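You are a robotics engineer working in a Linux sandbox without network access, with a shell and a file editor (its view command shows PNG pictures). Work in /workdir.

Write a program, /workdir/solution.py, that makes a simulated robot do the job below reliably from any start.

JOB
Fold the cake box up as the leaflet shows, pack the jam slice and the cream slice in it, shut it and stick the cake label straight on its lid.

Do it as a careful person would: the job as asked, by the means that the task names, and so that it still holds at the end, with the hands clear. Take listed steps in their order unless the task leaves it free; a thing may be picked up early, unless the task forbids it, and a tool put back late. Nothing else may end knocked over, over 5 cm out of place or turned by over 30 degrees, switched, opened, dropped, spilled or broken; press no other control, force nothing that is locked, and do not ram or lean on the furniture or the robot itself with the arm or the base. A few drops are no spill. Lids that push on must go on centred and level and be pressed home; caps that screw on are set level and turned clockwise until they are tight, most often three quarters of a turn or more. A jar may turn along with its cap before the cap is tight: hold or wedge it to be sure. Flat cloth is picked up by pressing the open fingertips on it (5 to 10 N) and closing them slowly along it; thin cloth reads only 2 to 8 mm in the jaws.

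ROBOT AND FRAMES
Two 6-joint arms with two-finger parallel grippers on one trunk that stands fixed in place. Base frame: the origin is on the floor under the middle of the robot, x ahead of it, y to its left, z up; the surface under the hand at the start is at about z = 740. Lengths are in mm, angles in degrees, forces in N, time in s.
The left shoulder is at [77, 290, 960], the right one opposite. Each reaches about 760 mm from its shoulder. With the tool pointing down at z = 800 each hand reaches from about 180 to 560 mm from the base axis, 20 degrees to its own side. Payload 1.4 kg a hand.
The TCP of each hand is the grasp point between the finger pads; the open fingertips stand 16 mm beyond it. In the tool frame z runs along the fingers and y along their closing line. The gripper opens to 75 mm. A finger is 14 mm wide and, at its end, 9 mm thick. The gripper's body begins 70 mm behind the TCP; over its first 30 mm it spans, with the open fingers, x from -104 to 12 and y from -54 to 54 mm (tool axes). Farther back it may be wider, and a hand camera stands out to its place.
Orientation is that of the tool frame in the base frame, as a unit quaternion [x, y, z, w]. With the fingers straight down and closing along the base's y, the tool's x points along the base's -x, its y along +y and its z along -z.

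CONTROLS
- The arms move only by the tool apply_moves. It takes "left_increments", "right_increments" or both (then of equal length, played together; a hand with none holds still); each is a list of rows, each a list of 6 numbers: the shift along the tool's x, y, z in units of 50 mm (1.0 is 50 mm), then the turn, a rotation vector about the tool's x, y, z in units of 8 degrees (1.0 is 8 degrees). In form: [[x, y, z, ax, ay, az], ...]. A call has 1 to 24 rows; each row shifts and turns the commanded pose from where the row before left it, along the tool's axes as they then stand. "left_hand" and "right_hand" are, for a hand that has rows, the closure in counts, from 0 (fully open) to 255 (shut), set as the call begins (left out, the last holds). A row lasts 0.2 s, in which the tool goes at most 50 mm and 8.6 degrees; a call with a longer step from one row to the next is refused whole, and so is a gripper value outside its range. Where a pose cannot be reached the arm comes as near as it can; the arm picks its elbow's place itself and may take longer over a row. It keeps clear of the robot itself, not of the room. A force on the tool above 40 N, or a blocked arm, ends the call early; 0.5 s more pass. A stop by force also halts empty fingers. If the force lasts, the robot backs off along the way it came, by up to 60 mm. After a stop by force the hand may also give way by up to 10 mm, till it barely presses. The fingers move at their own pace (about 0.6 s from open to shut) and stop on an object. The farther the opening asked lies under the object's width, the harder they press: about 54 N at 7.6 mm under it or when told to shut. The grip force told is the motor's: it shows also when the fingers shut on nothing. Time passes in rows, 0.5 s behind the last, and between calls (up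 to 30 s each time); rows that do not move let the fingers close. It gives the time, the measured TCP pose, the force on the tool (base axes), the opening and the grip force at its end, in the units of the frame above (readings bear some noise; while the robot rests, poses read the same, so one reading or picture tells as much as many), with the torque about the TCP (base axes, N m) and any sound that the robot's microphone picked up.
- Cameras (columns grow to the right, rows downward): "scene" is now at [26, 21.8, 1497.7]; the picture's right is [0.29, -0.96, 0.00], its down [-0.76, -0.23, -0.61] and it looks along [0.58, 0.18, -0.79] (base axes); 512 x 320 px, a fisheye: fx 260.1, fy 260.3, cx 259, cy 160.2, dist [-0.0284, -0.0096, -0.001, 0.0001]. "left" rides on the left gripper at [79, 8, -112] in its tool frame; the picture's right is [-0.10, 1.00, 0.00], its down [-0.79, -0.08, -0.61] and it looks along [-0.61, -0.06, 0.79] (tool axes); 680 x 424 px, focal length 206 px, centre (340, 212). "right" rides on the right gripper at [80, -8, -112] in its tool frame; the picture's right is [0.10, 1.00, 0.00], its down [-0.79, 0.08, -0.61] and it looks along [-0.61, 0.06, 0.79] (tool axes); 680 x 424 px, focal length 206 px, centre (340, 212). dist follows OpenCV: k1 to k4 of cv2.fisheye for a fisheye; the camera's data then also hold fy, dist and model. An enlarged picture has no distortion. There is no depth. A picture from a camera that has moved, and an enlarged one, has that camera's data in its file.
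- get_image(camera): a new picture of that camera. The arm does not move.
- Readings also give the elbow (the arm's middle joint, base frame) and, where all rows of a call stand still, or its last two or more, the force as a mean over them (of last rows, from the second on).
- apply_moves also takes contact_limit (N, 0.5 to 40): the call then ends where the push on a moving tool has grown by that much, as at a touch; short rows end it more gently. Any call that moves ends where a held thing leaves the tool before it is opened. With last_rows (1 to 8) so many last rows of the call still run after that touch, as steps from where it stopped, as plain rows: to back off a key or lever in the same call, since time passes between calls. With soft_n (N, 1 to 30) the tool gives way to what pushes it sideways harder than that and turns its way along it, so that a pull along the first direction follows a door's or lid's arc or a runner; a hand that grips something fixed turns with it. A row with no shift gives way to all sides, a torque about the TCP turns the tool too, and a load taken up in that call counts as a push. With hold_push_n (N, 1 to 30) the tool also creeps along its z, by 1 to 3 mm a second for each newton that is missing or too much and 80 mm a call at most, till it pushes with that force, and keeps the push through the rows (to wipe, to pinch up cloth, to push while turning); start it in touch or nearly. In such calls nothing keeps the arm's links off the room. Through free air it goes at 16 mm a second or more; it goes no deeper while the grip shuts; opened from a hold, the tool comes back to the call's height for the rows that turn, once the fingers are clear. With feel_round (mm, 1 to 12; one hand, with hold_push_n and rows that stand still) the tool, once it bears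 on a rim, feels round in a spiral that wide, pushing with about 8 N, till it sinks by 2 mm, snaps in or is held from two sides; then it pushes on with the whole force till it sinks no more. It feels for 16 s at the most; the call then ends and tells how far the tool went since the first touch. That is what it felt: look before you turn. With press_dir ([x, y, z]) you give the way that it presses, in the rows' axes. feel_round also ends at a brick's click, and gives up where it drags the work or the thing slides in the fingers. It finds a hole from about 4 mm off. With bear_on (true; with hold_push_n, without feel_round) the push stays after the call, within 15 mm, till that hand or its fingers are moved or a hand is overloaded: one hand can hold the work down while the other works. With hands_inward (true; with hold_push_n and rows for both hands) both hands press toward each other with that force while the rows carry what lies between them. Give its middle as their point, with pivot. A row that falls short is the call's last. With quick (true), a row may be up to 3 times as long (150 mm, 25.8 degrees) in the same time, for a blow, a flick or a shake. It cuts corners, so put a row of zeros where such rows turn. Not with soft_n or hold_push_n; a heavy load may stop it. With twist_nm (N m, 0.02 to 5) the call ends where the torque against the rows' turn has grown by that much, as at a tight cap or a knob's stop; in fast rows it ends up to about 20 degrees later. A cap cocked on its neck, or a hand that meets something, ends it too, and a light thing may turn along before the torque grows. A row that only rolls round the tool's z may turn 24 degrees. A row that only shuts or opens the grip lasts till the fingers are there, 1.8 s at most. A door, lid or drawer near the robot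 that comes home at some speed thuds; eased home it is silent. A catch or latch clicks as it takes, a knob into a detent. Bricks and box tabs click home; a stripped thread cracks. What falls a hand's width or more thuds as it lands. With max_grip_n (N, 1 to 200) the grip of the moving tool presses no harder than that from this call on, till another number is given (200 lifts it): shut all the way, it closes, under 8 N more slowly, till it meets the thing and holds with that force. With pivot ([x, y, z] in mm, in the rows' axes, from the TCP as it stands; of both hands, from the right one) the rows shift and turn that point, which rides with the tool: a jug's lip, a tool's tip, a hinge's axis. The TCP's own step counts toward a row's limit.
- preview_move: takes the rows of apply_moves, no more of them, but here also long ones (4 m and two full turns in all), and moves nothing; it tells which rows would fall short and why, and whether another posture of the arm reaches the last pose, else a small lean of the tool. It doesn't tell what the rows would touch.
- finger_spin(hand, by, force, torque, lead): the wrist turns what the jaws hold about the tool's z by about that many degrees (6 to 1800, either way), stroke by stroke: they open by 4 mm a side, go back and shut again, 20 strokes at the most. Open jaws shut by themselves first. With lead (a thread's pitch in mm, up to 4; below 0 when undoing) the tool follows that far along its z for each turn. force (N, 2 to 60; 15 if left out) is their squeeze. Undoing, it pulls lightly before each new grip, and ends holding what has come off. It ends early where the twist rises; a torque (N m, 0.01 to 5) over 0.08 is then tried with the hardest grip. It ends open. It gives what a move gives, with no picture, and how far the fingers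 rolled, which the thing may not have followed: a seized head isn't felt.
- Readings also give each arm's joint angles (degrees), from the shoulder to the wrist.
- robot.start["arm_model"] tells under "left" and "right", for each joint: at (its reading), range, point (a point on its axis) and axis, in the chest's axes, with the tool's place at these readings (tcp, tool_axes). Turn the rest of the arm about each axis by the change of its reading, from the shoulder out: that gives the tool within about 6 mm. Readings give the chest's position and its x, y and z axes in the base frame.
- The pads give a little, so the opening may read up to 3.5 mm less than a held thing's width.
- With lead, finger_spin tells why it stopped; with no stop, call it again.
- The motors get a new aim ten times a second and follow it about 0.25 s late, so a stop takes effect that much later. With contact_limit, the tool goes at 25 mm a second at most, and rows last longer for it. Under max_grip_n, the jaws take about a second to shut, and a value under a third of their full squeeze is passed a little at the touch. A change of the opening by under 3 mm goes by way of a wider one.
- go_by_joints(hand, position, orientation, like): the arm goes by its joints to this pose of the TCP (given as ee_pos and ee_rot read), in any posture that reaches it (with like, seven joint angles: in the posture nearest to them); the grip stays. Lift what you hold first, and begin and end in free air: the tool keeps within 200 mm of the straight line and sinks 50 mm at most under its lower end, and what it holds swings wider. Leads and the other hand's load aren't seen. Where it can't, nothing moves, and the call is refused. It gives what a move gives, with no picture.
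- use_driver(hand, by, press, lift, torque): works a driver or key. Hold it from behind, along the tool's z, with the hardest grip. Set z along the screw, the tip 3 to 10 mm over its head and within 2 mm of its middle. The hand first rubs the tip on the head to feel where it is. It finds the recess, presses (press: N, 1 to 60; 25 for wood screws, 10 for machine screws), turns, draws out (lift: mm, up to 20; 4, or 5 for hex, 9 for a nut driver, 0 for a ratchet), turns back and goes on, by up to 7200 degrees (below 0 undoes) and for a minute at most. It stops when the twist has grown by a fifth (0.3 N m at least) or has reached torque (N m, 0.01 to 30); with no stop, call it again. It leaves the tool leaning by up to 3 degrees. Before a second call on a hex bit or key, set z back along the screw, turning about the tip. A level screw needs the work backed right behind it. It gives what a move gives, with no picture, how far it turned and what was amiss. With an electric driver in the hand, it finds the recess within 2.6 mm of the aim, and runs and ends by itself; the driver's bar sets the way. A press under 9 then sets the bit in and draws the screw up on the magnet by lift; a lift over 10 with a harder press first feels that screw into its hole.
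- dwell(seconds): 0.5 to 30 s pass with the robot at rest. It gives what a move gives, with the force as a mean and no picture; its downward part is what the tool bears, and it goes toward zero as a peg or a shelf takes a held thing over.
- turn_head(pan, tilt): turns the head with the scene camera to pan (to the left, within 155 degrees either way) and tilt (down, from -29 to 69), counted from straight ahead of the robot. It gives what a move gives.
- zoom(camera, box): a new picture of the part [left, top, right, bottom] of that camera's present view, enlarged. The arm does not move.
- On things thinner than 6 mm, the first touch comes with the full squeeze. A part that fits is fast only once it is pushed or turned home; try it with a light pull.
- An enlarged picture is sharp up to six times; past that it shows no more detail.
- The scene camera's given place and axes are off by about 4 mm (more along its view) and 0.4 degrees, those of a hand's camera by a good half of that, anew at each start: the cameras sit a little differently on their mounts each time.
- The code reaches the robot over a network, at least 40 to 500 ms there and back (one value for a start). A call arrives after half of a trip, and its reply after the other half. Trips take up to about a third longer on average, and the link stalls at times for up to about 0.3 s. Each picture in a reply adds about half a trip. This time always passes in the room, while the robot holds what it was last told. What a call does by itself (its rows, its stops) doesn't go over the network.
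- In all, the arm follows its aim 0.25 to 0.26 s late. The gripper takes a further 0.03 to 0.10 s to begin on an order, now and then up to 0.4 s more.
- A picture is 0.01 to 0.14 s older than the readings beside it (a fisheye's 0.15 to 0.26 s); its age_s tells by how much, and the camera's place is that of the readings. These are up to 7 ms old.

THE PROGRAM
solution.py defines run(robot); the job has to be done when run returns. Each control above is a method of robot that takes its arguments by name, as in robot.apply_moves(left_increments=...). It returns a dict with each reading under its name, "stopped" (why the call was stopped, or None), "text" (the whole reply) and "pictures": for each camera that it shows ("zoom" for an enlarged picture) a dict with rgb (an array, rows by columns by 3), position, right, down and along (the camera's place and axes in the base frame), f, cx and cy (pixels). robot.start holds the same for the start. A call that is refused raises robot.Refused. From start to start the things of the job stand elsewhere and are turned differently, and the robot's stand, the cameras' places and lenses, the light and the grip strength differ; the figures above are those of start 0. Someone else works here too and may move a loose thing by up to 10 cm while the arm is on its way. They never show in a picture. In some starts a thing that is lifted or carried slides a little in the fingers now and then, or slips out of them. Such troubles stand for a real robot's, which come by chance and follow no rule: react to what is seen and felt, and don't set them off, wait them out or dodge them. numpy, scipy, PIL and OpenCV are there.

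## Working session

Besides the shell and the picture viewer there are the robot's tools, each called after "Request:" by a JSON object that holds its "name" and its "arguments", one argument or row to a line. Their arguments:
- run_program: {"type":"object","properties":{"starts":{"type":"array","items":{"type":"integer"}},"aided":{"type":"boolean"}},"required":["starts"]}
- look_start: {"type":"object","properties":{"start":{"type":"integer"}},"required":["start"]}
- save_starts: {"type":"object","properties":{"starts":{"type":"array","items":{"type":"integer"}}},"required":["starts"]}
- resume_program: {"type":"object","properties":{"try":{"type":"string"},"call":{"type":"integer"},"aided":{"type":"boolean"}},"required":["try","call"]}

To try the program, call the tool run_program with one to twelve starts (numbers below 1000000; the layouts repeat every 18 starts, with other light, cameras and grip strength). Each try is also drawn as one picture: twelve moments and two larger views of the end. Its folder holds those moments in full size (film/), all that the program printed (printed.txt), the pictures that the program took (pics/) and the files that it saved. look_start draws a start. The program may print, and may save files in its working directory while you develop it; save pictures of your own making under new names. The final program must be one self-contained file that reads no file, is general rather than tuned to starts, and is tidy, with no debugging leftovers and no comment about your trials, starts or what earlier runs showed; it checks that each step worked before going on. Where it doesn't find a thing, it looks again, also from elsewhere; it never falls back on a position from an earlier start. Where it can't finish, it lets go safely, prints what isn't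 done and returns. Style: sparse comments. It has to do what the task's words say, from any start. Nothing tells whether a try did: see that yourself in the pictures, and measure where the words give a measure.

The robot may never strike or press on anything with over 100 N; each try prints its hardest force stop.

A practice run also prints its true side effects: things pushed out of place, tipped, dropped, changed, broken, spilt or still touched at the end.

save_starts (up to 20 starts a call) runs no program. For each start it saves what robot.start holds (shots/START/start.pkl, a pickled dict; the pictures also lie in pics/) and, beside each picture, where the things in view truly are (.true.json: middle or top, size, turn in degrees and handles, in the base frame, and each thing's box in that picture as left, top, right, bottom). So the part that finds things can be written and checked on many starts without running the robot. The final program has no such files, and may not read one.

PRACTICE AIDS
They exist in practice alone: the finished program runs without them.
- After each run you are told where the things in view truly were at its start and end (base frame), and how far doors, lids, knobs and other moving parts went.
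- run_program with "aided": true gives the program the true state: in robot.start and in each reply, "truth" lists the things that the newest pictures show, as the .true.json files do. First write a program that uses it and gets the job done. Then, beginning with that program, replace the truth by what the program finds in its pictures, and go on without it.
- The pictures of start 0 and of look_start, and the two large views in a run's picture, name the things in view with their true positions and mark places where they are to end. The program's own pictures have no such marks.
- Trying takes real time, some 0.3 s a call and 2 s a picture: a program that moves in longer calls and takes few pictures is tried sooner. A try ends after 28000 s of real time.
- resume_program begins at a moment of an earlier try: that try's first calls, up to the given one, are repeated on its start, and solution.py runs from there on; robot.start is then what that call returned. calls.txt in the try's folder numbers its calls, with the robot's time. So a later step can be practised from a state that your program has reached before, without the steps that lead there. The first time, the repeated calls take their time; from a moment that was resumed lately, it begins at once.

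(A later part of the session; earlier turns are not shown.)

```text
truly, parts that move: cake box left inner wall turns from 90 (shut) to 0 (open) degrees: -0 at the start, -0 to -0 on the way, -0 at the end; cake box left wall top turns from 90 (shut) to 0 (open) degrees: -0 at the start, -0 to -0 on the way, -0 at the end; cake box left outer wall turns from 90 (shut) to 0 (open) degrees: -0 at the start, -0 to -0 on the way, -0 at the end; cake box left back ear turns from 90 (shut) to 0 (open) degrees: 0 at the start, 0 to 0 on the way, 0 at the end; cake box left front ear turns from 90 (shut) to 0 (open) degrees: -0 at the start, -0 to -0 on the way, -0 at the end; cake box right outer wall turns from 90 (shut) to 0 (open) degrees: -0 at the start, -0 to -0 on the way, -0 at the end; cake box left lid wing turns from 90 (shut) to 0 (open) degrees: 0 at the start, 0 to 0 on the way, 0 at the end; cake box right front ear turns from 90 (shut) to 0 (open) degrees: -0 at the start, -0 to -0 on the way, -0 at the end
295; 317;

start 3: the program ran to its end; ended at 155 s after 143 calls; force stops 1, the hardest at 40 N; side effects: none; picture: runs/088_start3/film.png
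truly, at the start (base frame, mm): cake box middle [407.0, -41.0, 741.0], turned -89.0 degrees; jam slice middle [354.0, 199.0, 753.0], turned -63.0 degrees; cake box inside top [411.0, -41.0, 742.0], turned -89.0 degrees; cream slice middle [621.0, 228.0, 753.0], turned -139.0 degrees; cake label middle [468.0, -371.0, 815.0], turned -108.0 degrees; cake box right front ear middle [339.0, -145.0, 741.0], turned to -0.0 degrees (shut 90.0, open 0.0); cake box left front ear middle [335.0, 61.0, 741.0], turned to -0.0 degrees (shut 90.0, open 0.0); cake box right outer wall middle [409.0, -153.0, 741.0], turned to -0.0 degrees (shut 90.0, open 0.0); cake box right wall top middle [409.0, -181.0, 741.0], turned to -0.0 degrees (shut 90.0, open 0.0); cake box front wall middle [335.0, -42.0, 741.0], turned to 0.0 degrees (shut 90.0, open 0.0); cake box right inner wall middle [410.0, -209.0, 741.0], turned to -0.0 degrees (shut 90.0, open 0.0); cake box left outer wall middle [405.0, 71.0, 741.0], turned to -0.0 degrees (shut 90.0, open 0.0); cake box left wall top middle [405.0, 99.0, 741.0], turned to -0.0 degrees (shut 90.0, open 0.0); cake box left inner wall middle [404.0, 127.0, 741.0], turned to -0.0 degrees (shut 90.0, open 0.0); cake box right back ear middle [479.0, -143.0, 741.0], turned to 0.0 degrees (shut 90.0, open 0.0); cake box left back ear middle [475.0, 63.0, 741.0], turned to 0.0 degrees (shut 90.0, open 0.0)
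truly, at the end (base frame, mm): cake box middle [407.0, -41.0, 741.0], turned -89.0 degrees; jam slice middle [354.0, 199.0, 753.0], turned -63.0 degrees; cake box inside top [411.0, -41.0, 742.0], turned -89.0 degrees; cream slice middle [621.0, 228.0, 753.0], turned -139.0 degrees; cake label middle [476.0, -371.0, 816.0], turned -108.0 degrees; label feeder middle [513.0, -386.0, 777.0], turned -108.0 degrees; cake box right inner wall middle [410.0, -209.0, 741.0], turned to -0.0 degrees (shut 90.0, open 0.0); cake box right wall top middle [409.0, -181.0, 741.0], turned to -0.0 degrees (shut 90.0, open 0.0); cake box right outer wall middle [409.0, -153.0, 741.0], turned to -0.0 degrees (shut 90.0, open 0.0); cake box right back ear middle [479.0, -143.0, 741.0], turned to 0.0 degrees (shut 90.0, open 0.0); cake box right front ear middle [339.0, -145.0, 741.0], turned to -0.0 degrees (shut 90.0, open 0.0); cake box right lid wing middle [553.0, -135.0, 741.0], turned to 0.0 degrees (shut 90.0, open 0.0); cake box back wall middle [479.0, -40.0, 741.0], turned to -0.0 degrees (shut 90.0, open 0.0); cake box lid middle [550.0, -38.0, 741.0], turned to -0.0 degrees (shut 90.0, open 0.0); cake box front wall middle [335.0, -42.0, 741.0], turned to 0.0 degrees (shut 90.0, open 0.0); cake box left inner wall middle [404.0, 127.0, 741.0], turned to -0.0 degrees (shut 90.0, open 0.0)
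truly, parts that move: cake box right front ear turns from 90 (shut) to 0 (open) degrees: -0 at the start, -0 to -0 on the way, -0 at the end; cake box left front ear turns from 90 (shut) to 0 (open) degrees: -0 at the start, -0 to -0 on the way, -0 at the end; cake box right outer wall turns from 90 (shut) to 0 (open) degrees: -0 at the start, -0 to -0 on the way, -0 at the end; cake box right wall top turns from 90 (shut) to 0 (open) degrees: -0 at the start, -0 to -0 on the way, -0 at the end; cake box front wall turns from 90 (shut) to 0 (open) degrees: 0 at the start, 0 to 0 on the way, 0 at the end; cake box right inner wall turns from 90 (shut) to 0 (open) degrees: -0 at the start, -0 to -0 on the way, -0 at the end; cake box left outer wall turns from 90 (shut) to 0 (open) degrees: -0 at the start, -0 to -0 on the way, -0 at the end; cake box left wall top turns from 90 (shut) to 0 (open) degrees: -0 at the start, -0 to -0 on the way, -0 at the end
143; 155;

start 4: the program ran to its end; ended at 184 s after 159 calls; force stops 0; side effects: none; picture: runs/088_start4/film.png
truly, at the start (base frame, mm): cake box middle [460.0, 22.0, 741.0], turned -63.0 degrees; jam slice middle [529.0, 290.0, 753.0], turned -35.0 degrees; cake box inside top [464.0, 23.0, 742.0], turned -63.0 degrees; cream slice middle [421.0, 293.0, 753.0], turned 67.0 degrees; cake label middle [502.0, -325.0, 815.0], turned -66.0 degrees; cake box left inner wall middle [385.0, 172.0, 741.0], turned to -0.0 degrees (shut 90.0, open 0.0); cake box left wall top middle [397.0, 147.0, 741.0], turned to -0.0 degrees (shut 90.0, open 0.0); cake box left outer wall middle [410.0, 122.0, 741.0], turned to -0.0 degrees (shut 90.0, open 0.0); cake box front wall middle [396.0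, -10.0, 741.0], turned to 0.0 degrees (shut 90.0, open 0.0); cake box right front ear middle [443.0, -102.0, 741.0], turned to -0.0 degrees (shut 90.0, open 0.0); cake box left front ear middle [351.0, 82.0, 741.0], turned to -0.0 degrees (shut 90.0, open 0.0); cake box left back ear middle [477.0, 145.0, 741.0], turned to 0.0 degrees (shut 90.0, open 0.0); cake box right outer wall middle [510.0, -78.0, 741.0], turned to -0.0 degrees (shut 90.0, open 0.0); cake box left lid wing middle [545.0, 172.0, 741.0], turned to 0.0 degrees (shut 90.0, open 0.0); cake box right wall top middle [523.0, -104.0, 741.0], turned to -0.0 degrees (shut 90.0, open 0.0); cake box right inner wall middle [535.0, -129.0, 741.0], turned to -0.0 degrees (shut 90.0, open 0.0)
truly, at the end (base frame, mm): cake box middle [460.0, 22.0, 741.0], turned -63.0 degrees; jam slice middle [529.0, 290.0, 753.0], turned -35.0 degrees; cake box inside top [464.0, 23.0, 742.0], turned -63.0 degrees; cream slice middle [421.0, 293.0, 753.0], turned 67.0 degrees; cake label middle [478.0, -318.0, 772.0], turned -66.0 degrees; label feeder middle [545.0, -306.0, 777.0], turned -66.0 degrees; cake box right inner wall middle [535.0, -129.0, 741.0], turned to -0.0 degrees (shut 90.0, open 0.0); cake box right wall top middle [523.0, -104.0, 741.0], turned to -0.0 degrees (shut 90.0, open 0.0); cake box right front ear middle [443.0, -102.0, 741.0], turned to -0.0 degrees (shut 90.0, open 0.0); cake box right outer wall middle [510.0, -78.0, 741.0], turned to -0.0 degrees (shut 90.0, open 0.0); cake box right back ear middle [569.0, -39.0, 741.0], turned to 0.0 degrees (shut 90.0, open 0.0); cake box left inner wall middle [385.0, 172.0, 741.0], turned to -0.0 degrees (shut 90.0, open 0.0); cake box front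 wall middle [396.0, -10.0, 741.0], turned to 0.0 degrees (shut 90.0, open 0.0); cake box left wall top middle [397.0, 147.0, 741.0], turned to -0.0 degrees (shut 90.0, open 0.0); cake box right lid wing middle [632.0, 0.0, 741.0], turned to 0.0 degrees (shut 90.0, open 0.0); cake box left outer wall middle [410.0, 122.0, 741.0], turned to -0.0 degrees (shut 90.0, open 0.0)
truly, parts that move: cake box left inner wall turns from 90 (shut) to 0 (open) degrees: -0 at the start, -0 to -0 on the way, -0 at the end; cake box left wall top turns from 90 (shut) to 0 (open) degrees: -0 at the start, -0 to -0 on the way, -0 at the end; cake box left outer wall turns from 90 (shut) to 0 (open) degrees: -0 at the start, -0 to -0 on the way, -0 at the end; cake box front wall turns from 90 (shut) to 0 (open) degrees: 0 at the start, 0 to 0 on the way, 0 at the end; cake box right front ear turns from 90 (shut) to 0 (open) degrees: -0 at the start, -0 to -0 on the way, -0 at the end; cake box left front ear turns from 90 (shut) to 0 (open) degrees: -0 at the start, -0 to -0 on the way, -0 at the end; cake box left back ear turns from 90 (shut) to 0 (open) degrees: 0 at the start, 0 to 0 on the way, 0 at the end; cake box right outer wall turns from 90 (shut) to 0 (open) degrees: -0 at the start, -0 to -0 on the way, -0 at the end
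159; 184;

start 5: the program ran to its end; ended at 360 s after 326 calls; force stops 0; side effects: none; picture: runs/088_start5/film.png
truly, at the start (base frame, mm): cake box middle [320.0, -40.0, 741.0], turned -117.0 degrees; jam slice middle [238.0, 159.0, 753.0], turned -88.0 degrees; cake box inside top [323.0, -42.0, 742.0], turned -117.0 degrees; cream slice middle [375.0, 386.0, 753.0], turned 69.0 degrees; cake label middle [353.0, -340.0, 815.0], turned -98.0 degrees; cake box left inner wall middle [397.0, 109.0, 741.0], turned to -0.0 degrees (shut 90.0, open 0.0); cake box left wall top middle [384.0, 85.0, 741.0], turned to -0.0 degrees (shut 90.0, open 0.0); cake box left front ear middle [305.0, 84.0, 741.0], turned to -0.0 degrees (shut 90.0, open 0.0); cake box left outer wall middle [371.0, 60.0, 741.0], turned to -0.0 degrees (shut 90.0, open 0.0); cake box right back ear middle [335.0, -164.0, 741.0], turned to 0.0 degrees (shut 90.0, open 0.0); cake box right outer wall middle [269.0, -139.0, 741.0], turned to -0.0 degrees (shut 90.0, open 0.0); cake box right wall top middle [256.0, -165.0, 741.0], turned to -0.0 degrees (shut 90.0, open 0.0); cake box left back ear middle [430.0, 20.0, 741.0], turned to 0.0 degrees (shut 90.0, open 0.0); cake box right inner wall middle [243.0, -189.0, 741.0], turned to -0.0 degrees (shut 90.0, open 0.0); cake box back wall middle [384.0, -73.0, 741.0], turned to -0.0 degrees (shut 90.0, open 0.0); cake box right lid wing middle [403.0, -192.0, 741.0], turned to 0.0 degrees (shut 90.0, open 0.0)
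truly, at the end (base frame, mm): cake box middle [320.0, -40.0, 741.0], turned -117.0 degrees; jam slice middle [238.0, 159.0, 753.0], turned -88.0 degrees; cake box inside top [323.0, -42.0, 742.0], turned -117.0 degrees; cream slice middle [375.0, 386.0, 753.0], turned 69.0 degrees; cake label middle [333.0, -341.0, 771.0], turned -98.0 degrees; label feeder middle [401.0, -346.0, 777.0], turned -98.0 degrees; cake box right lid wing middle [403.0, -192.0, 741.0], turned to 0.0 degrees (shut 90.0, open 0.0); cake box right inner wall middle [243.0, -189.0, 741.0], turned to -0.0 degrees (shut 90.0, open 0.0); cake box right back ear middle [335.0, -164.0, 741.0], turned to 0.0 degrees (shut 90.0, open 0.0); cake box right wall top middle [256.0, -165.0, 741.0], turned to -0.0 degrees (shut 90.0, open 0.0); cake box right outer wall middle [269.0, -139.0, 741.0], turned to -0.0 degrees (shut 90.0, open 0.0); cake box lid middle [447.0, -105.0, 741.0], turned to -0.0 degrees (shut 90.0, open 0.0); cake box right front ear middle [210.0, -99.0, 741.0], turned to -0.0 degrees (shut 90.0, open 0.0); cake box tuck flap middle [507.0, -136.0, 741.0], turned to -0.0 degrees (shut 90.0, open 0.0); cake box back wall middle [384.0, -73.0, 741.0], turned to -0.0 degrees (shut 90.0, open 0.0); cake box front wall middle [256.0, -7.0, 741.0], turned to 0.0 degrees (shut 90.0, open 0.0)
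truly, parts that move: cake box left inner wall turns from 90 (shut) to 0 (open) degrees: -0 at the start, -0 to -0 on the way, -0 at the end; cake box left wall top turns from 90 (shut) to 0 (open) degrees: -0 at the start, -0 to -0 on the way, -0 at the end; cake box left front ear turns from 90 (shut) to 0 (open) degrees: -0 at the start, -0 to -0 on the way, -0 at the end; cake box left outer wall turns from 90 (shut) to 0 (open) degrees: -0 at the start, -0 to -0 on the way, -0 at the end; cake box right back ear turns from 90 (shut) to 0 (open) degrees: 0 at the start, 0 to 0 on the way, 0 at the end; cake box right outer wall turns from 90 (shut) to 0 (open) degrees: -0 at the start, -0 to -0 on the way, -0 at the end; cake box right wall top turns from 90 (shut) to 0 (open) degrees: -0 at the start, -0 to -0 on the way, -0 at the end; cake box left back ear turns from 90 (shut) to 0 (open) degrees: 0 at the start, 0 to 0 on the way, 0 at the end
326; 359;

start 6: the program ran to its end; ended at 259 s after 213 calls; force stops 0; side effects: none; picture: runs/088_start6/film.png
truly, at the start (base frame, mm): cake box middle [459.0, -125.0, 741.0], turned -57.0 degrees; jam slice middle [643.0, 74.0, 755.0], turned -158.0 degrees; cake box inside top [462.0, -123.0, 742.0], turned -57.0 degrees; cream slice middle [425.0, 264.0, 753.0], turned 128.0 degrees; cake label middle [480.0, -500.0, 815.0], turned -75.0 degrees; cake box front wall middle [399.0, -164.0, 741.0], turned to -0.0 degrees (shut 90.0, open 0.0); cake box right front ear middle [456.0, -250.0, 741.0], turned to -0.0 degrees (shut 90.0, open 0.0); cake box left front ear middle [344.0, -76.0, 741.0], turned to -0.0 degrees (shut 90.0, open 0.0); cake box left inner wall middle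 [368.0, 16.0, 741.0], turned to 0.0 degrees (shut 90.0, open 0.0); cake box left wall top middle [383.0, -7.0, 741.0], turned to 0.0 degrees (shut 90.0, open 0.0); cake box right outer wall middle [520.0, -219.0, 741.0], turned to -0.0 degrees (shut 90.0, open 0.0); cake box left outer wall middle [398.0, -31.0, 741.0], turned to 0.0 degrees (shut 90.0, open 0.0); cake box right wall top middle [535.0, -243.0, 741.0], turned to -0.0 degrees (shut 90.0, open 0.0); cake box right inner wall middle [550.0, -266.0, 741.0], turned to -0.0 degrees (shut 90.0, open 0.0); cake box back wall middle [520.0, -86.0, 741.0], turned to -0.0 degrees (shut 90.0, open 0.0); cake box left back ear middle [462.0, 0.0, 741.0], turned to 0.0 degrees (shut 90.0, open 0.0)
truly, at the end (base frame, mm): cake box middle [459.0, -125.0, 741.0], turned -57.0 degrees; jam slice middle [643.0, 74.0, 755.0], turned -158.0 degrees; cake box inside top [462.0, -123.0, 742.0], turned -57.0 degrees; cream slice middle [425.0, 264.0, 753.0], turned 128.0 degrees; cake label middle [416.0, -564.0, 740.0], turned -81.0 degrees; label feeder middle [526.0, -488.0, 777.0], turned -75.0 degrees; cake box right inner wall middle [550.0, -266.0, 741.0], turned to -0.0 degrees (shut 90.0, open 0.0); cake box right front ear middle [456.0, -250.0, 741.0], turned to -0.0 degrees (shut 90.0, open 0.0); cake box right wall top middle [535.0, -243.0, 741.0], turned to -0.0 degrees (shut 90.0, open 0.0); cake box right outer wall middle [520.0, -219.0, 741.0], turned to -0.0 degrees (shut 90.0, open 0.0); cake box front wall middle [399.0, -164.0, 741.0], turned to -0.0 degrees (shut 90.0, open 0.0); cake box right back ear middle [574.0, -174.0, 741.0], turned to 0.0 degrees (shut 90.0, open 0.0); cake box left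 inner wall middle [368.0, 16.0, 741.0], turned to 0.0 degrees (shut 90.0, open 0.0); cake box right lid wing middle [632.0, -128.0, 741.0], turned to 0.0 degrees (shut 90.0, open 0.0); cake box back wall middle [520.0, -86.0, 741.0], turned to -0.0 degrees (shut 90.0, open 0.0); cake box left wall top middle [383.0, -7.0, 741.0], turned to 0.0 degrees (shut 90.0, open 0.0)
truly, parts that move: cake box front wall turns from 90 (shut) to 0 (open) degrees: -0 at the start, -0 to -0 on the way, -0 at the end; cake box right front ear turns from 90 (shut) to 0 (open) degrees: -0 at the start, -0 to -0 on the way, -0 at the end; cake box left front ear turns from 90 (shut) to 0 (open) degrees: -0 at the start, -0 to -0 on the way, -0 at the end; cake box left inner wall turns from 90 (shut) to 0 (open) degrees: 0 at the start, 0 to 0 on the way, 0 at the end; cake box left wall top turns from 90 (shut) to 0 (open) degrees: 0 at the start, 0 to 0 on the way, 0 at the end; cake box right outer wall turns from 90 (shut) to 0 (open) degrees: -0 at the start, -0 to -0 on the way, -0 at the end; cake box left outer wall turns from 90 (shut) to 0 (open) degrees: 0 at the start, 0 to 0 on the way, 0 at the end; cake box right wall top turns from 90 (shut) to 0 (open) degrees: -0 at the start, -0 to -0 on the way, -0 at the end
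213; 258;

start 8: the program ran to its end; ended at 369 s after 342 calls; force stops 0; side effects: none; picture: runs/088_start8/film.png
truly, at the start (base frame, mm): cake box middle [346.0, -60.0, 741.0], turned -92.0 degrees; jam slice middle [418.0, 227.0, 753.0], turned 145.0 degrees; cake box inside top [350.0, -60.0, 742.0], turned -92.0 degrees; cream slice middle [318.0, 160.0, 755.0], turned 158.0 degrees; cake label middle [471.0, -385.0, 815.0], turned -67.0 degrees; cake box right outer wall middle [341.0, -172.0, 741.0], turned to -0.0 degrees (shut 90.0, open 0.0); cake box right wall top middle [340.0, -200.0, 741.0], turned to -0.0 degrees (shut 90.0, open 0.0); cake box right back ear middle [412.0, -165.0, 741.0], turned to 0.0 degrees (shut 90.0, open 0.0); cake box right inner wall middle [339.0, -227.0, 741.0], turned to -0.0 degrees (shut 90.0, open 0.0); cake box right front ear middle [272.0, -160.0, 741.0], turned to -0.0 degrees (shut 90.0, open 0.0); cake box back wall middle [418.0, -62.0, 741.0], turned to -0.0 degrees (shut 90.0, open 0.0); cake box right lid wing middle [486.0, -161.0, 741.0], turned to 0.0 degrees (shut 90.0, open 0.0); cake box front wall middle [274.0, -57.0, 741.0], turned to -0.0 degrees (shut 90.0, open 0.0); cake box lid middle [488.0, -65.0, 741.0], turned to -0.0 degrees (shut 90.0, open 0.0); cake box left front ear middle [279.0, 46.0, 741.0], turned to -0.0 degrees (shut 90.0, open 0.0); cake box left wall top middle [351.0, 81.0, 741.0], turned to -0.0 degrees (shut 90.0, open 0.0)
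truly, at the end (base frame, mm): cake box middle [346.0, -60.0, 741.0], turned -92.0 degrees; jam slice middle [418.0, 227.0, 753.0], turned 145.0 degrees; cake box inside top [350.0, -60.0, 742.0], turned -92.0 degrees; cream slice middle [318.0, 160.0, 755.0], turned 158.0 degrees; cake label middle [471.0, -383.0, 815.0], turned -64.0 degrees; label feeder middle [516.0, -366.0, 777.0], turned -67.0 degrees; cake box right inner wall middle [339.0, -227.0, 741.0], turned to -0.0 degrees (shut 90.0, open 0.0); cake box right wall top middle [340.0, -200.0, 741.0], turned to -0.0 degrees (shut 90.0, open 0.0); cake box right back ear middle [412.0, -165.0, 741.0], turned to 0.0 degrees (shut 90.0, open 0.0); cake box right lid wing middle [486.0, -161.0, 741.0], turned to 0.0 degrees (shut 90.0, open 0.0); cake box right outer wall middle [341.0, -172.0, 741.0], turned to -0.0 degrees (shut 90.0, open 0.0); cake box right front ear middle [272.0, -160.0, 741.0], turned to -0.0 degrees (shut 90.0, open 0.0); cake box lid middle [488.0, -65.0, 741.0], turned to -0.0 degrees (shut 90.0, open 0.0); cake box back wall middle [418.0, -62.0, 741.0], turned to -0.0 degrees (shut 90.0, open 0.0); cake box tuck flap middle [556.0, -68.0, 741.0], turned to -0.0 degrees (shut 90.0, open 0.0); cake box left inner wall middle [352.0, 108.0, 741.0], turned to -0.0 degrees (shut 90.0, open 0.0)
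truly, parts that move: cake box right outer wall turns from 90 (shut) to 0 (open) degrees: -0 at the start, -0 to -0 on the way, -0 at the end; cake box right wall top turns from 90 (shut) to 0 (open) degrees: -0 at the start, -0 to -0 on the way, -0 at the end; cake box right back ear turns from 90 (shut) to 0 (open) degrees: 0 at the start, 0 to 0 on the way, 0 at the end; cake box right inner wall turns from 90 (shut) to 0 (open) degrees: -0 at the start, -0 to -0 on the way, -0 at the end; cake box right front ear turns from 90 (shut) to 0 (open) degrees: -0 at the start, -0 to -0 on the way, -0 at the end; cake box back wall turns from 90 (shut) to 0 (open) degrees: -0 at the start, -0 to -0 on the way, -0 at the end; cake box right lid wing turns from 90 (shut) to 0 (open) degrees: 0 at the start, 0 to 0 on the way, 0 at the end; cake box front wall turns from 90 (shut) to 0 (open) degrees: -0 at the start, -0 to -0 on the way, -0 at the end
342; 369;

start 9: the program ran to its end; ended at 72 s after 58 calls; force stops 0; side effects: none; picture: runs/088_start9/film.png
truly, at the start (base frame, mm): cake box middle [426.0, -101.0, 741.0], turned -87.0 degrees; jam slice middle [325.0, 173.0, 753.0], turned 31.0 degrees; cake box inside top [430.0, -101.0, 742.0], turned -87.0 degrees; cream slice middle [491.0, 178.0, 753.0], turned 36.0 degrees; cake label middle [411.0, -347.0, 815.0], turned -123.0 degrees; cake box right front ear middle [361.0, -208.0, 741.0], turned to -0.0 degrees (shut 90.0, open 0.0); cake box front wall middle [354.0, -105.0, 741.0], turned to 0.0 degrees (shut 90.0, open 0.0); cake box right outer wall middle [432.0, -213.0, 741.0], turned to 0.0 degrees (shut 90.0, open 0.0); cake box right wall top middle [433.0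, -241.0, 741.0], turned to -0.0 degrees (shut 90.0, open 0.0); cake box left inner wall middle [417.0, 67.0, 741.0], turned to -0.0 degrees (shut 90.0, open 0.0); cake box right inner wall middle [435.0, -269.0, 741.0], turned to -0.0 degrees (shut 90.0, open 0.0); cake box left front ear middle [350.0, -2.0, 741.0], turned to -0.0 degrees (shut 90.0, open 0.0); cake box left wall top middle [419.0, 39.0, 741.0], turned to -0.0 degrees (shut 90.0, open 0.0); cake box right back ear middle [502.0, -200.0, 741.0], turned to 0.0 degrees (shut 90.0, open 0.0); cake box left outer wall middle [420.0, 11.0, 741.0], turned to 0.0 degrees (shut 90.0, open 0.0); cake box back wall middle [498.0, -97.0, 741.0], turned to -0.0 degrees (shut 90.0, open 0.0)
truly, at the end (base frame, mm): cake box middle [426.0, -101.0, 741.0], turned -87.0 degrees; jam slice middle [325.0, 173.0, 753.0], turned 31.0 degrees; cake box inside top [430.0, -101.0, 742.0], turned -87.0 degrees; cream slice middle [491.0, 178.0, 753.0], turned 36.0 degrees; cake label middle [364.0, -310.0, 740.0], turned -140.0 degrees; label feeder middle [451.0, -374.0, 777.0], turned -123.0 degrees; cake box right inner wall middle [435.0, -269.0, 741.0], turned to -0.0 degrees (shut 90.0, open 0.0); cake box right wall top middle [433.0, -241.0, 741.0], turned to -0.0 degrees (shut 90.0, open 0.0); cake box right outer wall middle [432.0, -213.0, 741.0], turned to 0.0 degrees (shut 90.0, open 0.0); cake box right front ear middle [361.0, -208.0, 741.0], turned to -0.0 degrees (shut 90.0, open 0.0); cake box right back ear middle [502.0, -200.0, 741.0], turned to 0.0 degrees (shut 90.0, open 0.0); cake box front wall middle [354.0, -105.0, 741.0], turned to 0.0 degrees (shut 90.0, open 0.0); cake box right lid wing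 middle [575.0, -190.0, 741.0], turned to 0.0 degrees (shut 90.0, open 0.0); cake box back wall middle [498.0, -97.0, 741.0], turned to -0.0 degrees (shut 90.0, open 0.0); cake box lid middle [569.0, -93.0, 741.0], turned to -0.0 degrees (shut 90.0, open 0.0); cake box left front ear middle [350.0, -2.0, 741.0], turned to -0.0 degrees (shut 90.0, open 0.0)
truly, parts that move: cake box right front ear turns from 90 (shut) to 0 (open) degrees: -0 at the start, -0 to -0 on the way, -0 at the end; cake box front wall turns from 90 (shut) to 0 (open) degrees: 0 at the start, 0 to 0 on the way, 0 at the end; cake box right outer wall turns from 90 (shut) to 0 (open) degrees: 0 at the start, 0 to 0 on the way, 0 at the end; cake box right wall top turns from 90 (shut) to 0 (open) degrees: -0 at the start, -0 to -0 on the way, -0 at the end; cake box left inner wall turns from 90 (shut) to 0 (open) degrees: -0 at the start, -0 to -0 on the way, -0 at the end; cake box right inner wall turns from 90 (shut) to 0 (open) degrees: -0 at the start, -0 to -0 on the way, -0 at the end; cake box left front ear turns from 90 (shut) to 0 (open) degrees: -0 at the start, -0 to -0 on the way, -0 at the end; cake box left wall top turns from 90 (shut) to 0 (open) degrees: -0 at the start, -0 to -0 on the way, -0 at the end
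58; 71;

start 10: the program ran to its end; ended at 335 s after 321 calls; force stops 0; side effects: none; picture: runs/088_start10/film.png
truly, at the start (base frame, mm): cake box middle [427.0, -31.0, 741.0], turned -57.0 degrees; jam slice middle [444.0, 286.0, 753.0], turned -169.0 degrees; cake box inside top [430.0, -29.0, 742.0], turned -57.0 degrees; cream slice middle [578.0, 171.0, 755.0], turned -43.0 degrees; cake label middle [336.0, -307.0, 815.0], turned -120.0 degrees; cake box right front ear middle [424.0, -156.0, 741.0], turned to -0.0 degrees (shut 90.0, open 0.0); cake box front wall middle [367.0, -70.0, 741.0], turned to -0.0 degrees (shut 90.0, open 0.0); label feeder middle [378.0, -331.0, 777.0], turned -120.0 degrees; cake box right outer wall middle [488.0, -125.0, 741.0], turned to -0.0 degrees (shut 90.0, open 0.0); cake box right wall top middle [503.0, -149.0, 741.0], turned to -0.0 degrees (shut 90.0, open 0.0); cake box right inner wall middle [518.0, -172.0, 741.0], turned to -0.0 degrees (shut 90.0, open 0.0); cake box left front ear middle [312.0, 17.0, 741.0], turned to -0.0 degrees (shut 90.0, open 0.0); cake box right back ear middle [542.0, -80.0, 741.0], turned to 0.0 degrees (shut 90.0, open 0.0); cake box back wall middle [488.0, 8.0, 741.0], turned to -0.0 degrees (shut 90.0, open 0.0); cake box left outer wall middle [366.0, 63.0, 741.0], turned to 0.0 degrees (shut 90.0, open 0.0); cake box left wall top middle [351.0, 87.0, 741.0], turned to -0.0 degrees (shut 90.0, open 0.0)
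truly, at the end (base frame, mm): cake box middle [427.0, -31.0, 741.0], turned -57.0 degrees; jam slice middle [444.0, 286.0, 753.0], turned -169.0 degrees; cake box inside top [430.0, -29.0, 742.0], turned -57.0 degrees; cream slice middle [578.0, 171.0, 755.0], turned -43.0 degrees; cake label middle [304.0, -250.0, 740.0], turned -135.0 degrees; label feeder middle [378.0, -331.0, 777.0], turned -120.0 degrees; cake box right front ear middle [424.0, -156.0, 741.0], turned to -0.0 degrees (shut 90.0, open 0.0); cake box front wall middle [367.0, -70.0, 741.0], turned to -0.0 degrees (shut 90.0, open 0.0); cake box right inner wall middle [518.0, -172.0, 741.0], turned to -0.0 degrees (shut 90.0, open 0.0); cake box right wall top middle [503.0, -149.0, 741.0], turned to -0.0 degrees (shut 90.0, open 0.0); cake box right outer wall middle [488.0, -125.0, 741.0], turned to -0.0 degrees (shut 90.0, open 0.0); cake box right back ear middle [542.0, -80.0, 741.0], turned to 0.0 degrees (shut 90.0, open 0.0); cake box left front ear middle [312.0, 17.0, 741.0], turned to -0.0 degrees (shut 90.0, open 0.0); cake box left inner wall middle [336.0, 110.0, 741.0], turned to -0.0 degrees (shut 90.0, open 0.0); cake box back wall middle [488.0, 8.0, 741.0], turned to -0.0 degrees (shut 90.0, open 0.0); cake box left wall top middle [351.0, 87.0, 741.0], turned to -0.0 degrees (shut 90.0, open 0.0)
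truly, parts that move: cake box right front ear turns from 90 (shut) to 0 (open) degrees: -0 at the start, -0 to -0 on the way, -0 at the end; cake box front wall turns from 90 (shut) to 0 (open) degrees: -0 at the start, -0 to -0 on the way, -0 at the end; cake box right outer wall turns from 90 (shut) to 0 (open) degrees: -0 at the start, -0 to -0 on the way, -0 at the end; cake box right wall top turns from 90 (shut) to 0 (open) degrees: -0 at the start, -0 to -0 on the way, -0 at the end; cake box right inner wall turns from 90 (shut) to 0 (open) degrees: -0 at the start, -0 to -0 on the way, -0 at the end; cake box left front ear turns from 90 (shut) to 0 (open) degrees: -0 at the start, -0 to -0 on the way, -0 at the end; cake box right back ear turns from 90 (shut) to 0 (open) degrees: 0 at the start, 0 to 0 on the way, 0 at the end; cake box back wall turns from 90 (shut) to 0 (open) degrees: -0 at the start, -0 to -0 on the way, -0 at the end
321; 335;

start 12: the program ran to its end; ended at 202 s after 196 calls; force stops 2, the hardest at 40 N; side effects: none; picture: runs/088_start12/film.png
truly, at the start (base frame, mm): cake box middle [348.0, -58.0, 741.0], turned -117.0 degrees; jam slice middle [409.0, 214.0, 753.0], turned -17.0 degrees; cake box inside top [352.0, -59.0, 742.0], turned -117.0 degrees; cream slice middle [520.0, 174.0, 753.0], turned 35.0 degrees; cake label middle [346.0, -393.0, 815.0], turned -117.0 degrees; cake box right back ear middle [364.0, -181.0, 741.0], turned to 0.0 degrees (shut 90.0, open 0.0); cake box right lid wing middle [432.0, -209.0, 741.0], turned to 0.0 degrees (shut 90.0, open 0.0); cake box right wall top middle [284.0, -182.0, 741.0], turned to -0.0 degrees (shut 90.0, open 0.0); cake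 box right inner wall middle [272.0, -207.0, 741.0], turned to -0.0 degrees (shut 90.0, open 0.0); cake box right outer wall middle [297.0, -157.0, 741.0], turned to -0.0 degrees (shut 90.0, open 0.0); label feeder middle [388.0, -415.0, 777.0], turned -117.0 degrees; cake box back wall middle [413.0, -90.0, 741.0], turned to -0.0 degrees (shut 90.0, open 0.0); cake box lid middle [476.0, -123.0, 741.0], turned to -0.0 degrees (shut 90.0, open 0.0); cake box left front ear middle [333.0, 66.0, 741.0], turned to -0.0 degrees (shut 90.0, open 0.0); cake box right front ear middle [239.0, -117.0, 741.0], turned to -0.0 degrees (shut 90.0, open 0.0); cake box left wall top middle [412.0, 67.0, 741.0], turned to -0.0 degrees (shut 90.0, open 0.0)
truly, at the end (base frame, mm): cake box middle [348.0, -58.0, 741.0], turned -117.0 degrees; jam slice middle [409.0, 214.0, 753.0], turned -17.0 degrees; cake box inside top [352.0, -59.0, 742.0], turned -117.0 degrees; cream slice middle [520.0, 174.0, 753.0], turned 35.0 degrees; cake label middle [353.0, -397.0, 815.0], turned -118.0 degrees; label feeder middle [388.0, -415.0, 777.0], turned -117.0 degrees; cake box right inner wall middle [272.0, -207.0, 741.0], turned to -0.0 degrees (shut 90.0, open 0.0); cake box right lid wing middle [432.0, -209.0, 741.0], turned to 0.0 degrees (shut 90.0, open 0.0); cake box right back ear middle [364.0, -181.0, 741.0], turned to 0.0 degrees (shut 90.0, open 0.0); cake box right wall top middle [284.0, -182.0, 741.0], turned to -0.0 degrees (shut 90.0, open 0.0); cake box right outer wall middle [297.0, -157.0, 741.0], turned to -0.0 degrees (shut 90.0, open 0.0); cake box right front ear middle [239.0, -117.0, 741.0], turned to -0.0 degrees (shut 90.0, open 0.0); cake box lid middle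 [476.0, -123.0, 741.0], turned to -0.0 degrees (shut 90.0, open 0.0); cake box back wall middle [413.0, -90.0, 741.0], turned to -0.0 degrees (shut 90.0, open 0.0); cake box tuck flap middle [536.0, -154.0, 741.0], turned to -0.0 degrees (shut 90.0, open 0.0); cake box left front ear middle [333.0, 66.0, 741.0], turned to -0.0 degrees (shut 90.0, open 0.0)
truly, parts that move: cake box right back ear turns from 90 (shut) to 0 (open) degrees: 0 at the start, 0 to 0 on the way, 0 at the end; cake box right lid wing turns from 90 (shut) to 0 (open) degrees: 0 at the start, 0 to 0 on the way, 0 at the end; cake box right wall top turns from 90 (shut) to 0 (open) degrees: -0 at the start, -0 to -0 on the way, -0 at the end; cake box right inner wall turns from 90 (shut) to 0 (open) degrees: -0 at the start, -0 to -0 on the way, -0 at the end; cake box right outer wall turns from 90 (shut) to 0 (open) degrees: -0 at the start, -0 to -0 on the way, -0 at the end; cake box back wall turns from 90 (shut) to 0 (open) degrees: -0 at the start, -0 to -0 on the way, -0 at the end; cake box lid turns from 90 (shut) to 0 (open) degrees: -0 at the start, -0 to -0 on the way, -0 at the end; cake box left front ear turns from 90 (shut) to 0 (open) degrees: -0 at the start, -0 to -0 on the way, -0 at the end
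196; 202;

start 13: the program ran to its end; ended at 79 s after 60 calls; force stops 0; side effects: none; picture: runs/088_start13/film.png
truly, at the start (base frame, mm): cake box middle [466.0, -9.0, 741.0], turned -108.0 degrees; jam slice middle [516.0, 182.0, 755.0], turned 4.0 degrees; cake box inside top [470.0, -10.0, 742.0], turned -108.0 degrees; cream slice middle [400.0, 182.0, 753.0], turned 41.0 degrees; cake label middle [414.0, -450.0, 815.0], turned -68.0 degrees; cake box left front ear middle [432.0, 111.0, 741.0], turned to -0.0 degrees (shut 90.0, open 0.0); cake box front wall middle [398.0, 13.0, 741.0], turned to 0.0 degrees (shut 90.0, open 0.0); cake box right front ear middle [368.0, -85.0, 741.0], turned to -0.0 degrees (shut 90.0, open 0.0); cake box right inner wall middle [414.0, -169.0, 741.0], turned to -0.0 degrees (shut 90.0, open 0.0); cake box right wall top middle [423.0, -142.0, 741.0], turned to -0.0 degrees (shut 90.0, open 0.0); cake box left outer wall middle [501.0, 97.0, 741.0], turned to 0.0 degrees (shut 90.0, open 0.0); cake box right outer wall middle [432.0, -116.0, 741.0], turned to -0.0 degrees (shut 90.0, open 0.0); cake box left wall top middle [510.0, 124.0, 741.0], turned to -0.0 degrees (shut 90.0, open 0.0); cake box left inner wall middle [518.0, 151.0, 741.0], turned to -0.0 degrees (shut 90.0, open 0.0); cake box right back ear middle [501.0, -129.0, 741.0], turned to 0.0 degrees (shut 90.0, open 0.0); cake box left back ear middle [565.0, 67.0, 741.0], turned to 0.0 degrees (shut 90.0, open 0.0)
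truly, at the end (base frame, mm): cake box middle [466.0, -9.0, 741.0], turned -108.0 degrees; jam slice middle [516.0, 182.0, 755.0], turned 4.0 degrees; cake box inside top [470.0, -10.0, 742.0], turned -108.0 degrees; cream slice middle [400.0, 182.0, 753.0], turned 41.0 degrees; cake label middle [422.0, -449.0, 816.0], turned -66.0 degrees; label feeder middle [459.0, -432.0, 777.0], turned -68.0 degrees; cake box right inner wall middle [414.0, -169.0, 741.0], turned to -0.0 degrees (shut 90.0, open 0.0); cake box right wall top middle [423.0, -142.0, 741.0], turned to -0.0 degrees (shut 90.0, open 0.0); cake box right outer wall middle [432.0, -116.0, 741.0], turned to -0.0 degrees (shut 90.0, open 0.0); cake box right back ear middle [501.0, -129.0, 741.0], turned to 0.0 degrees (shut 90.0, open 0.0); cake box right lid wing middle [573.0, -145.0, 741.0], turned to 0.0 degrees (shut 90.0, open 0.0); cake box left front ear middle [432.0, 111.0, 741.0], turned to -0.0 degrees (shut 90.0, open 0.0); cake box right front ear middle [368.0, -85.0, 741.0], turned to -0.0 degrees (shut 90.0, open 0.0); cake box left inner wall middle [518.0, 151.0, 741.0], turned to -0.0 degrees (shut 90.0, open 0.0); cake box left wall top middle [510.0, 124.0, 741.0], turned to -0.0 degrees (shut 90.0, open 0.0); cake box left outer wall middle [501.0, 97.0, 741.0], turned to 0.0 degrees (shut 90.0, open 0.0)
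truly, parts that move: cake box left front ear turns from 90 (shut) to 0 (open) degrees: -0 at the start, -0 to -0 on the way, -0 at the end; cake box front wall turns from 90 (shut) to 0 (open) degrees: 0 at the start, 0 to 0 on the way, 0 at the end; cake box right front ear turns from 90 (shut) to 0 (open) degrees: -0 at the start, -0 to -0 on the way, -0 at the end; cake box right inner wall turns from 90 (shut) to 0 (open) degrees: -0 at the start, -0 to -0 on the way, -0 at the end; cake box right wall top turns from 90 (shut) to 0 (open) degrees: -0 at the start, -0 to -0 on the way, -0 at the end; cake box left outer wall turns from 90 (shut) to 0 (open) degrees: 0 at the start, 0 to 0 on the way, 0 at the end; cake box right outer wall turns from 90 (shut) to 0 (open) degrees: -0 at the start, -0 to -0 on the way, -0 at the end; cake box left wall top turns from 90 (shut) to 0 (open) degrees: -0 at the start, -0 to -0 on the way, -0 at the end
60; 79;
```

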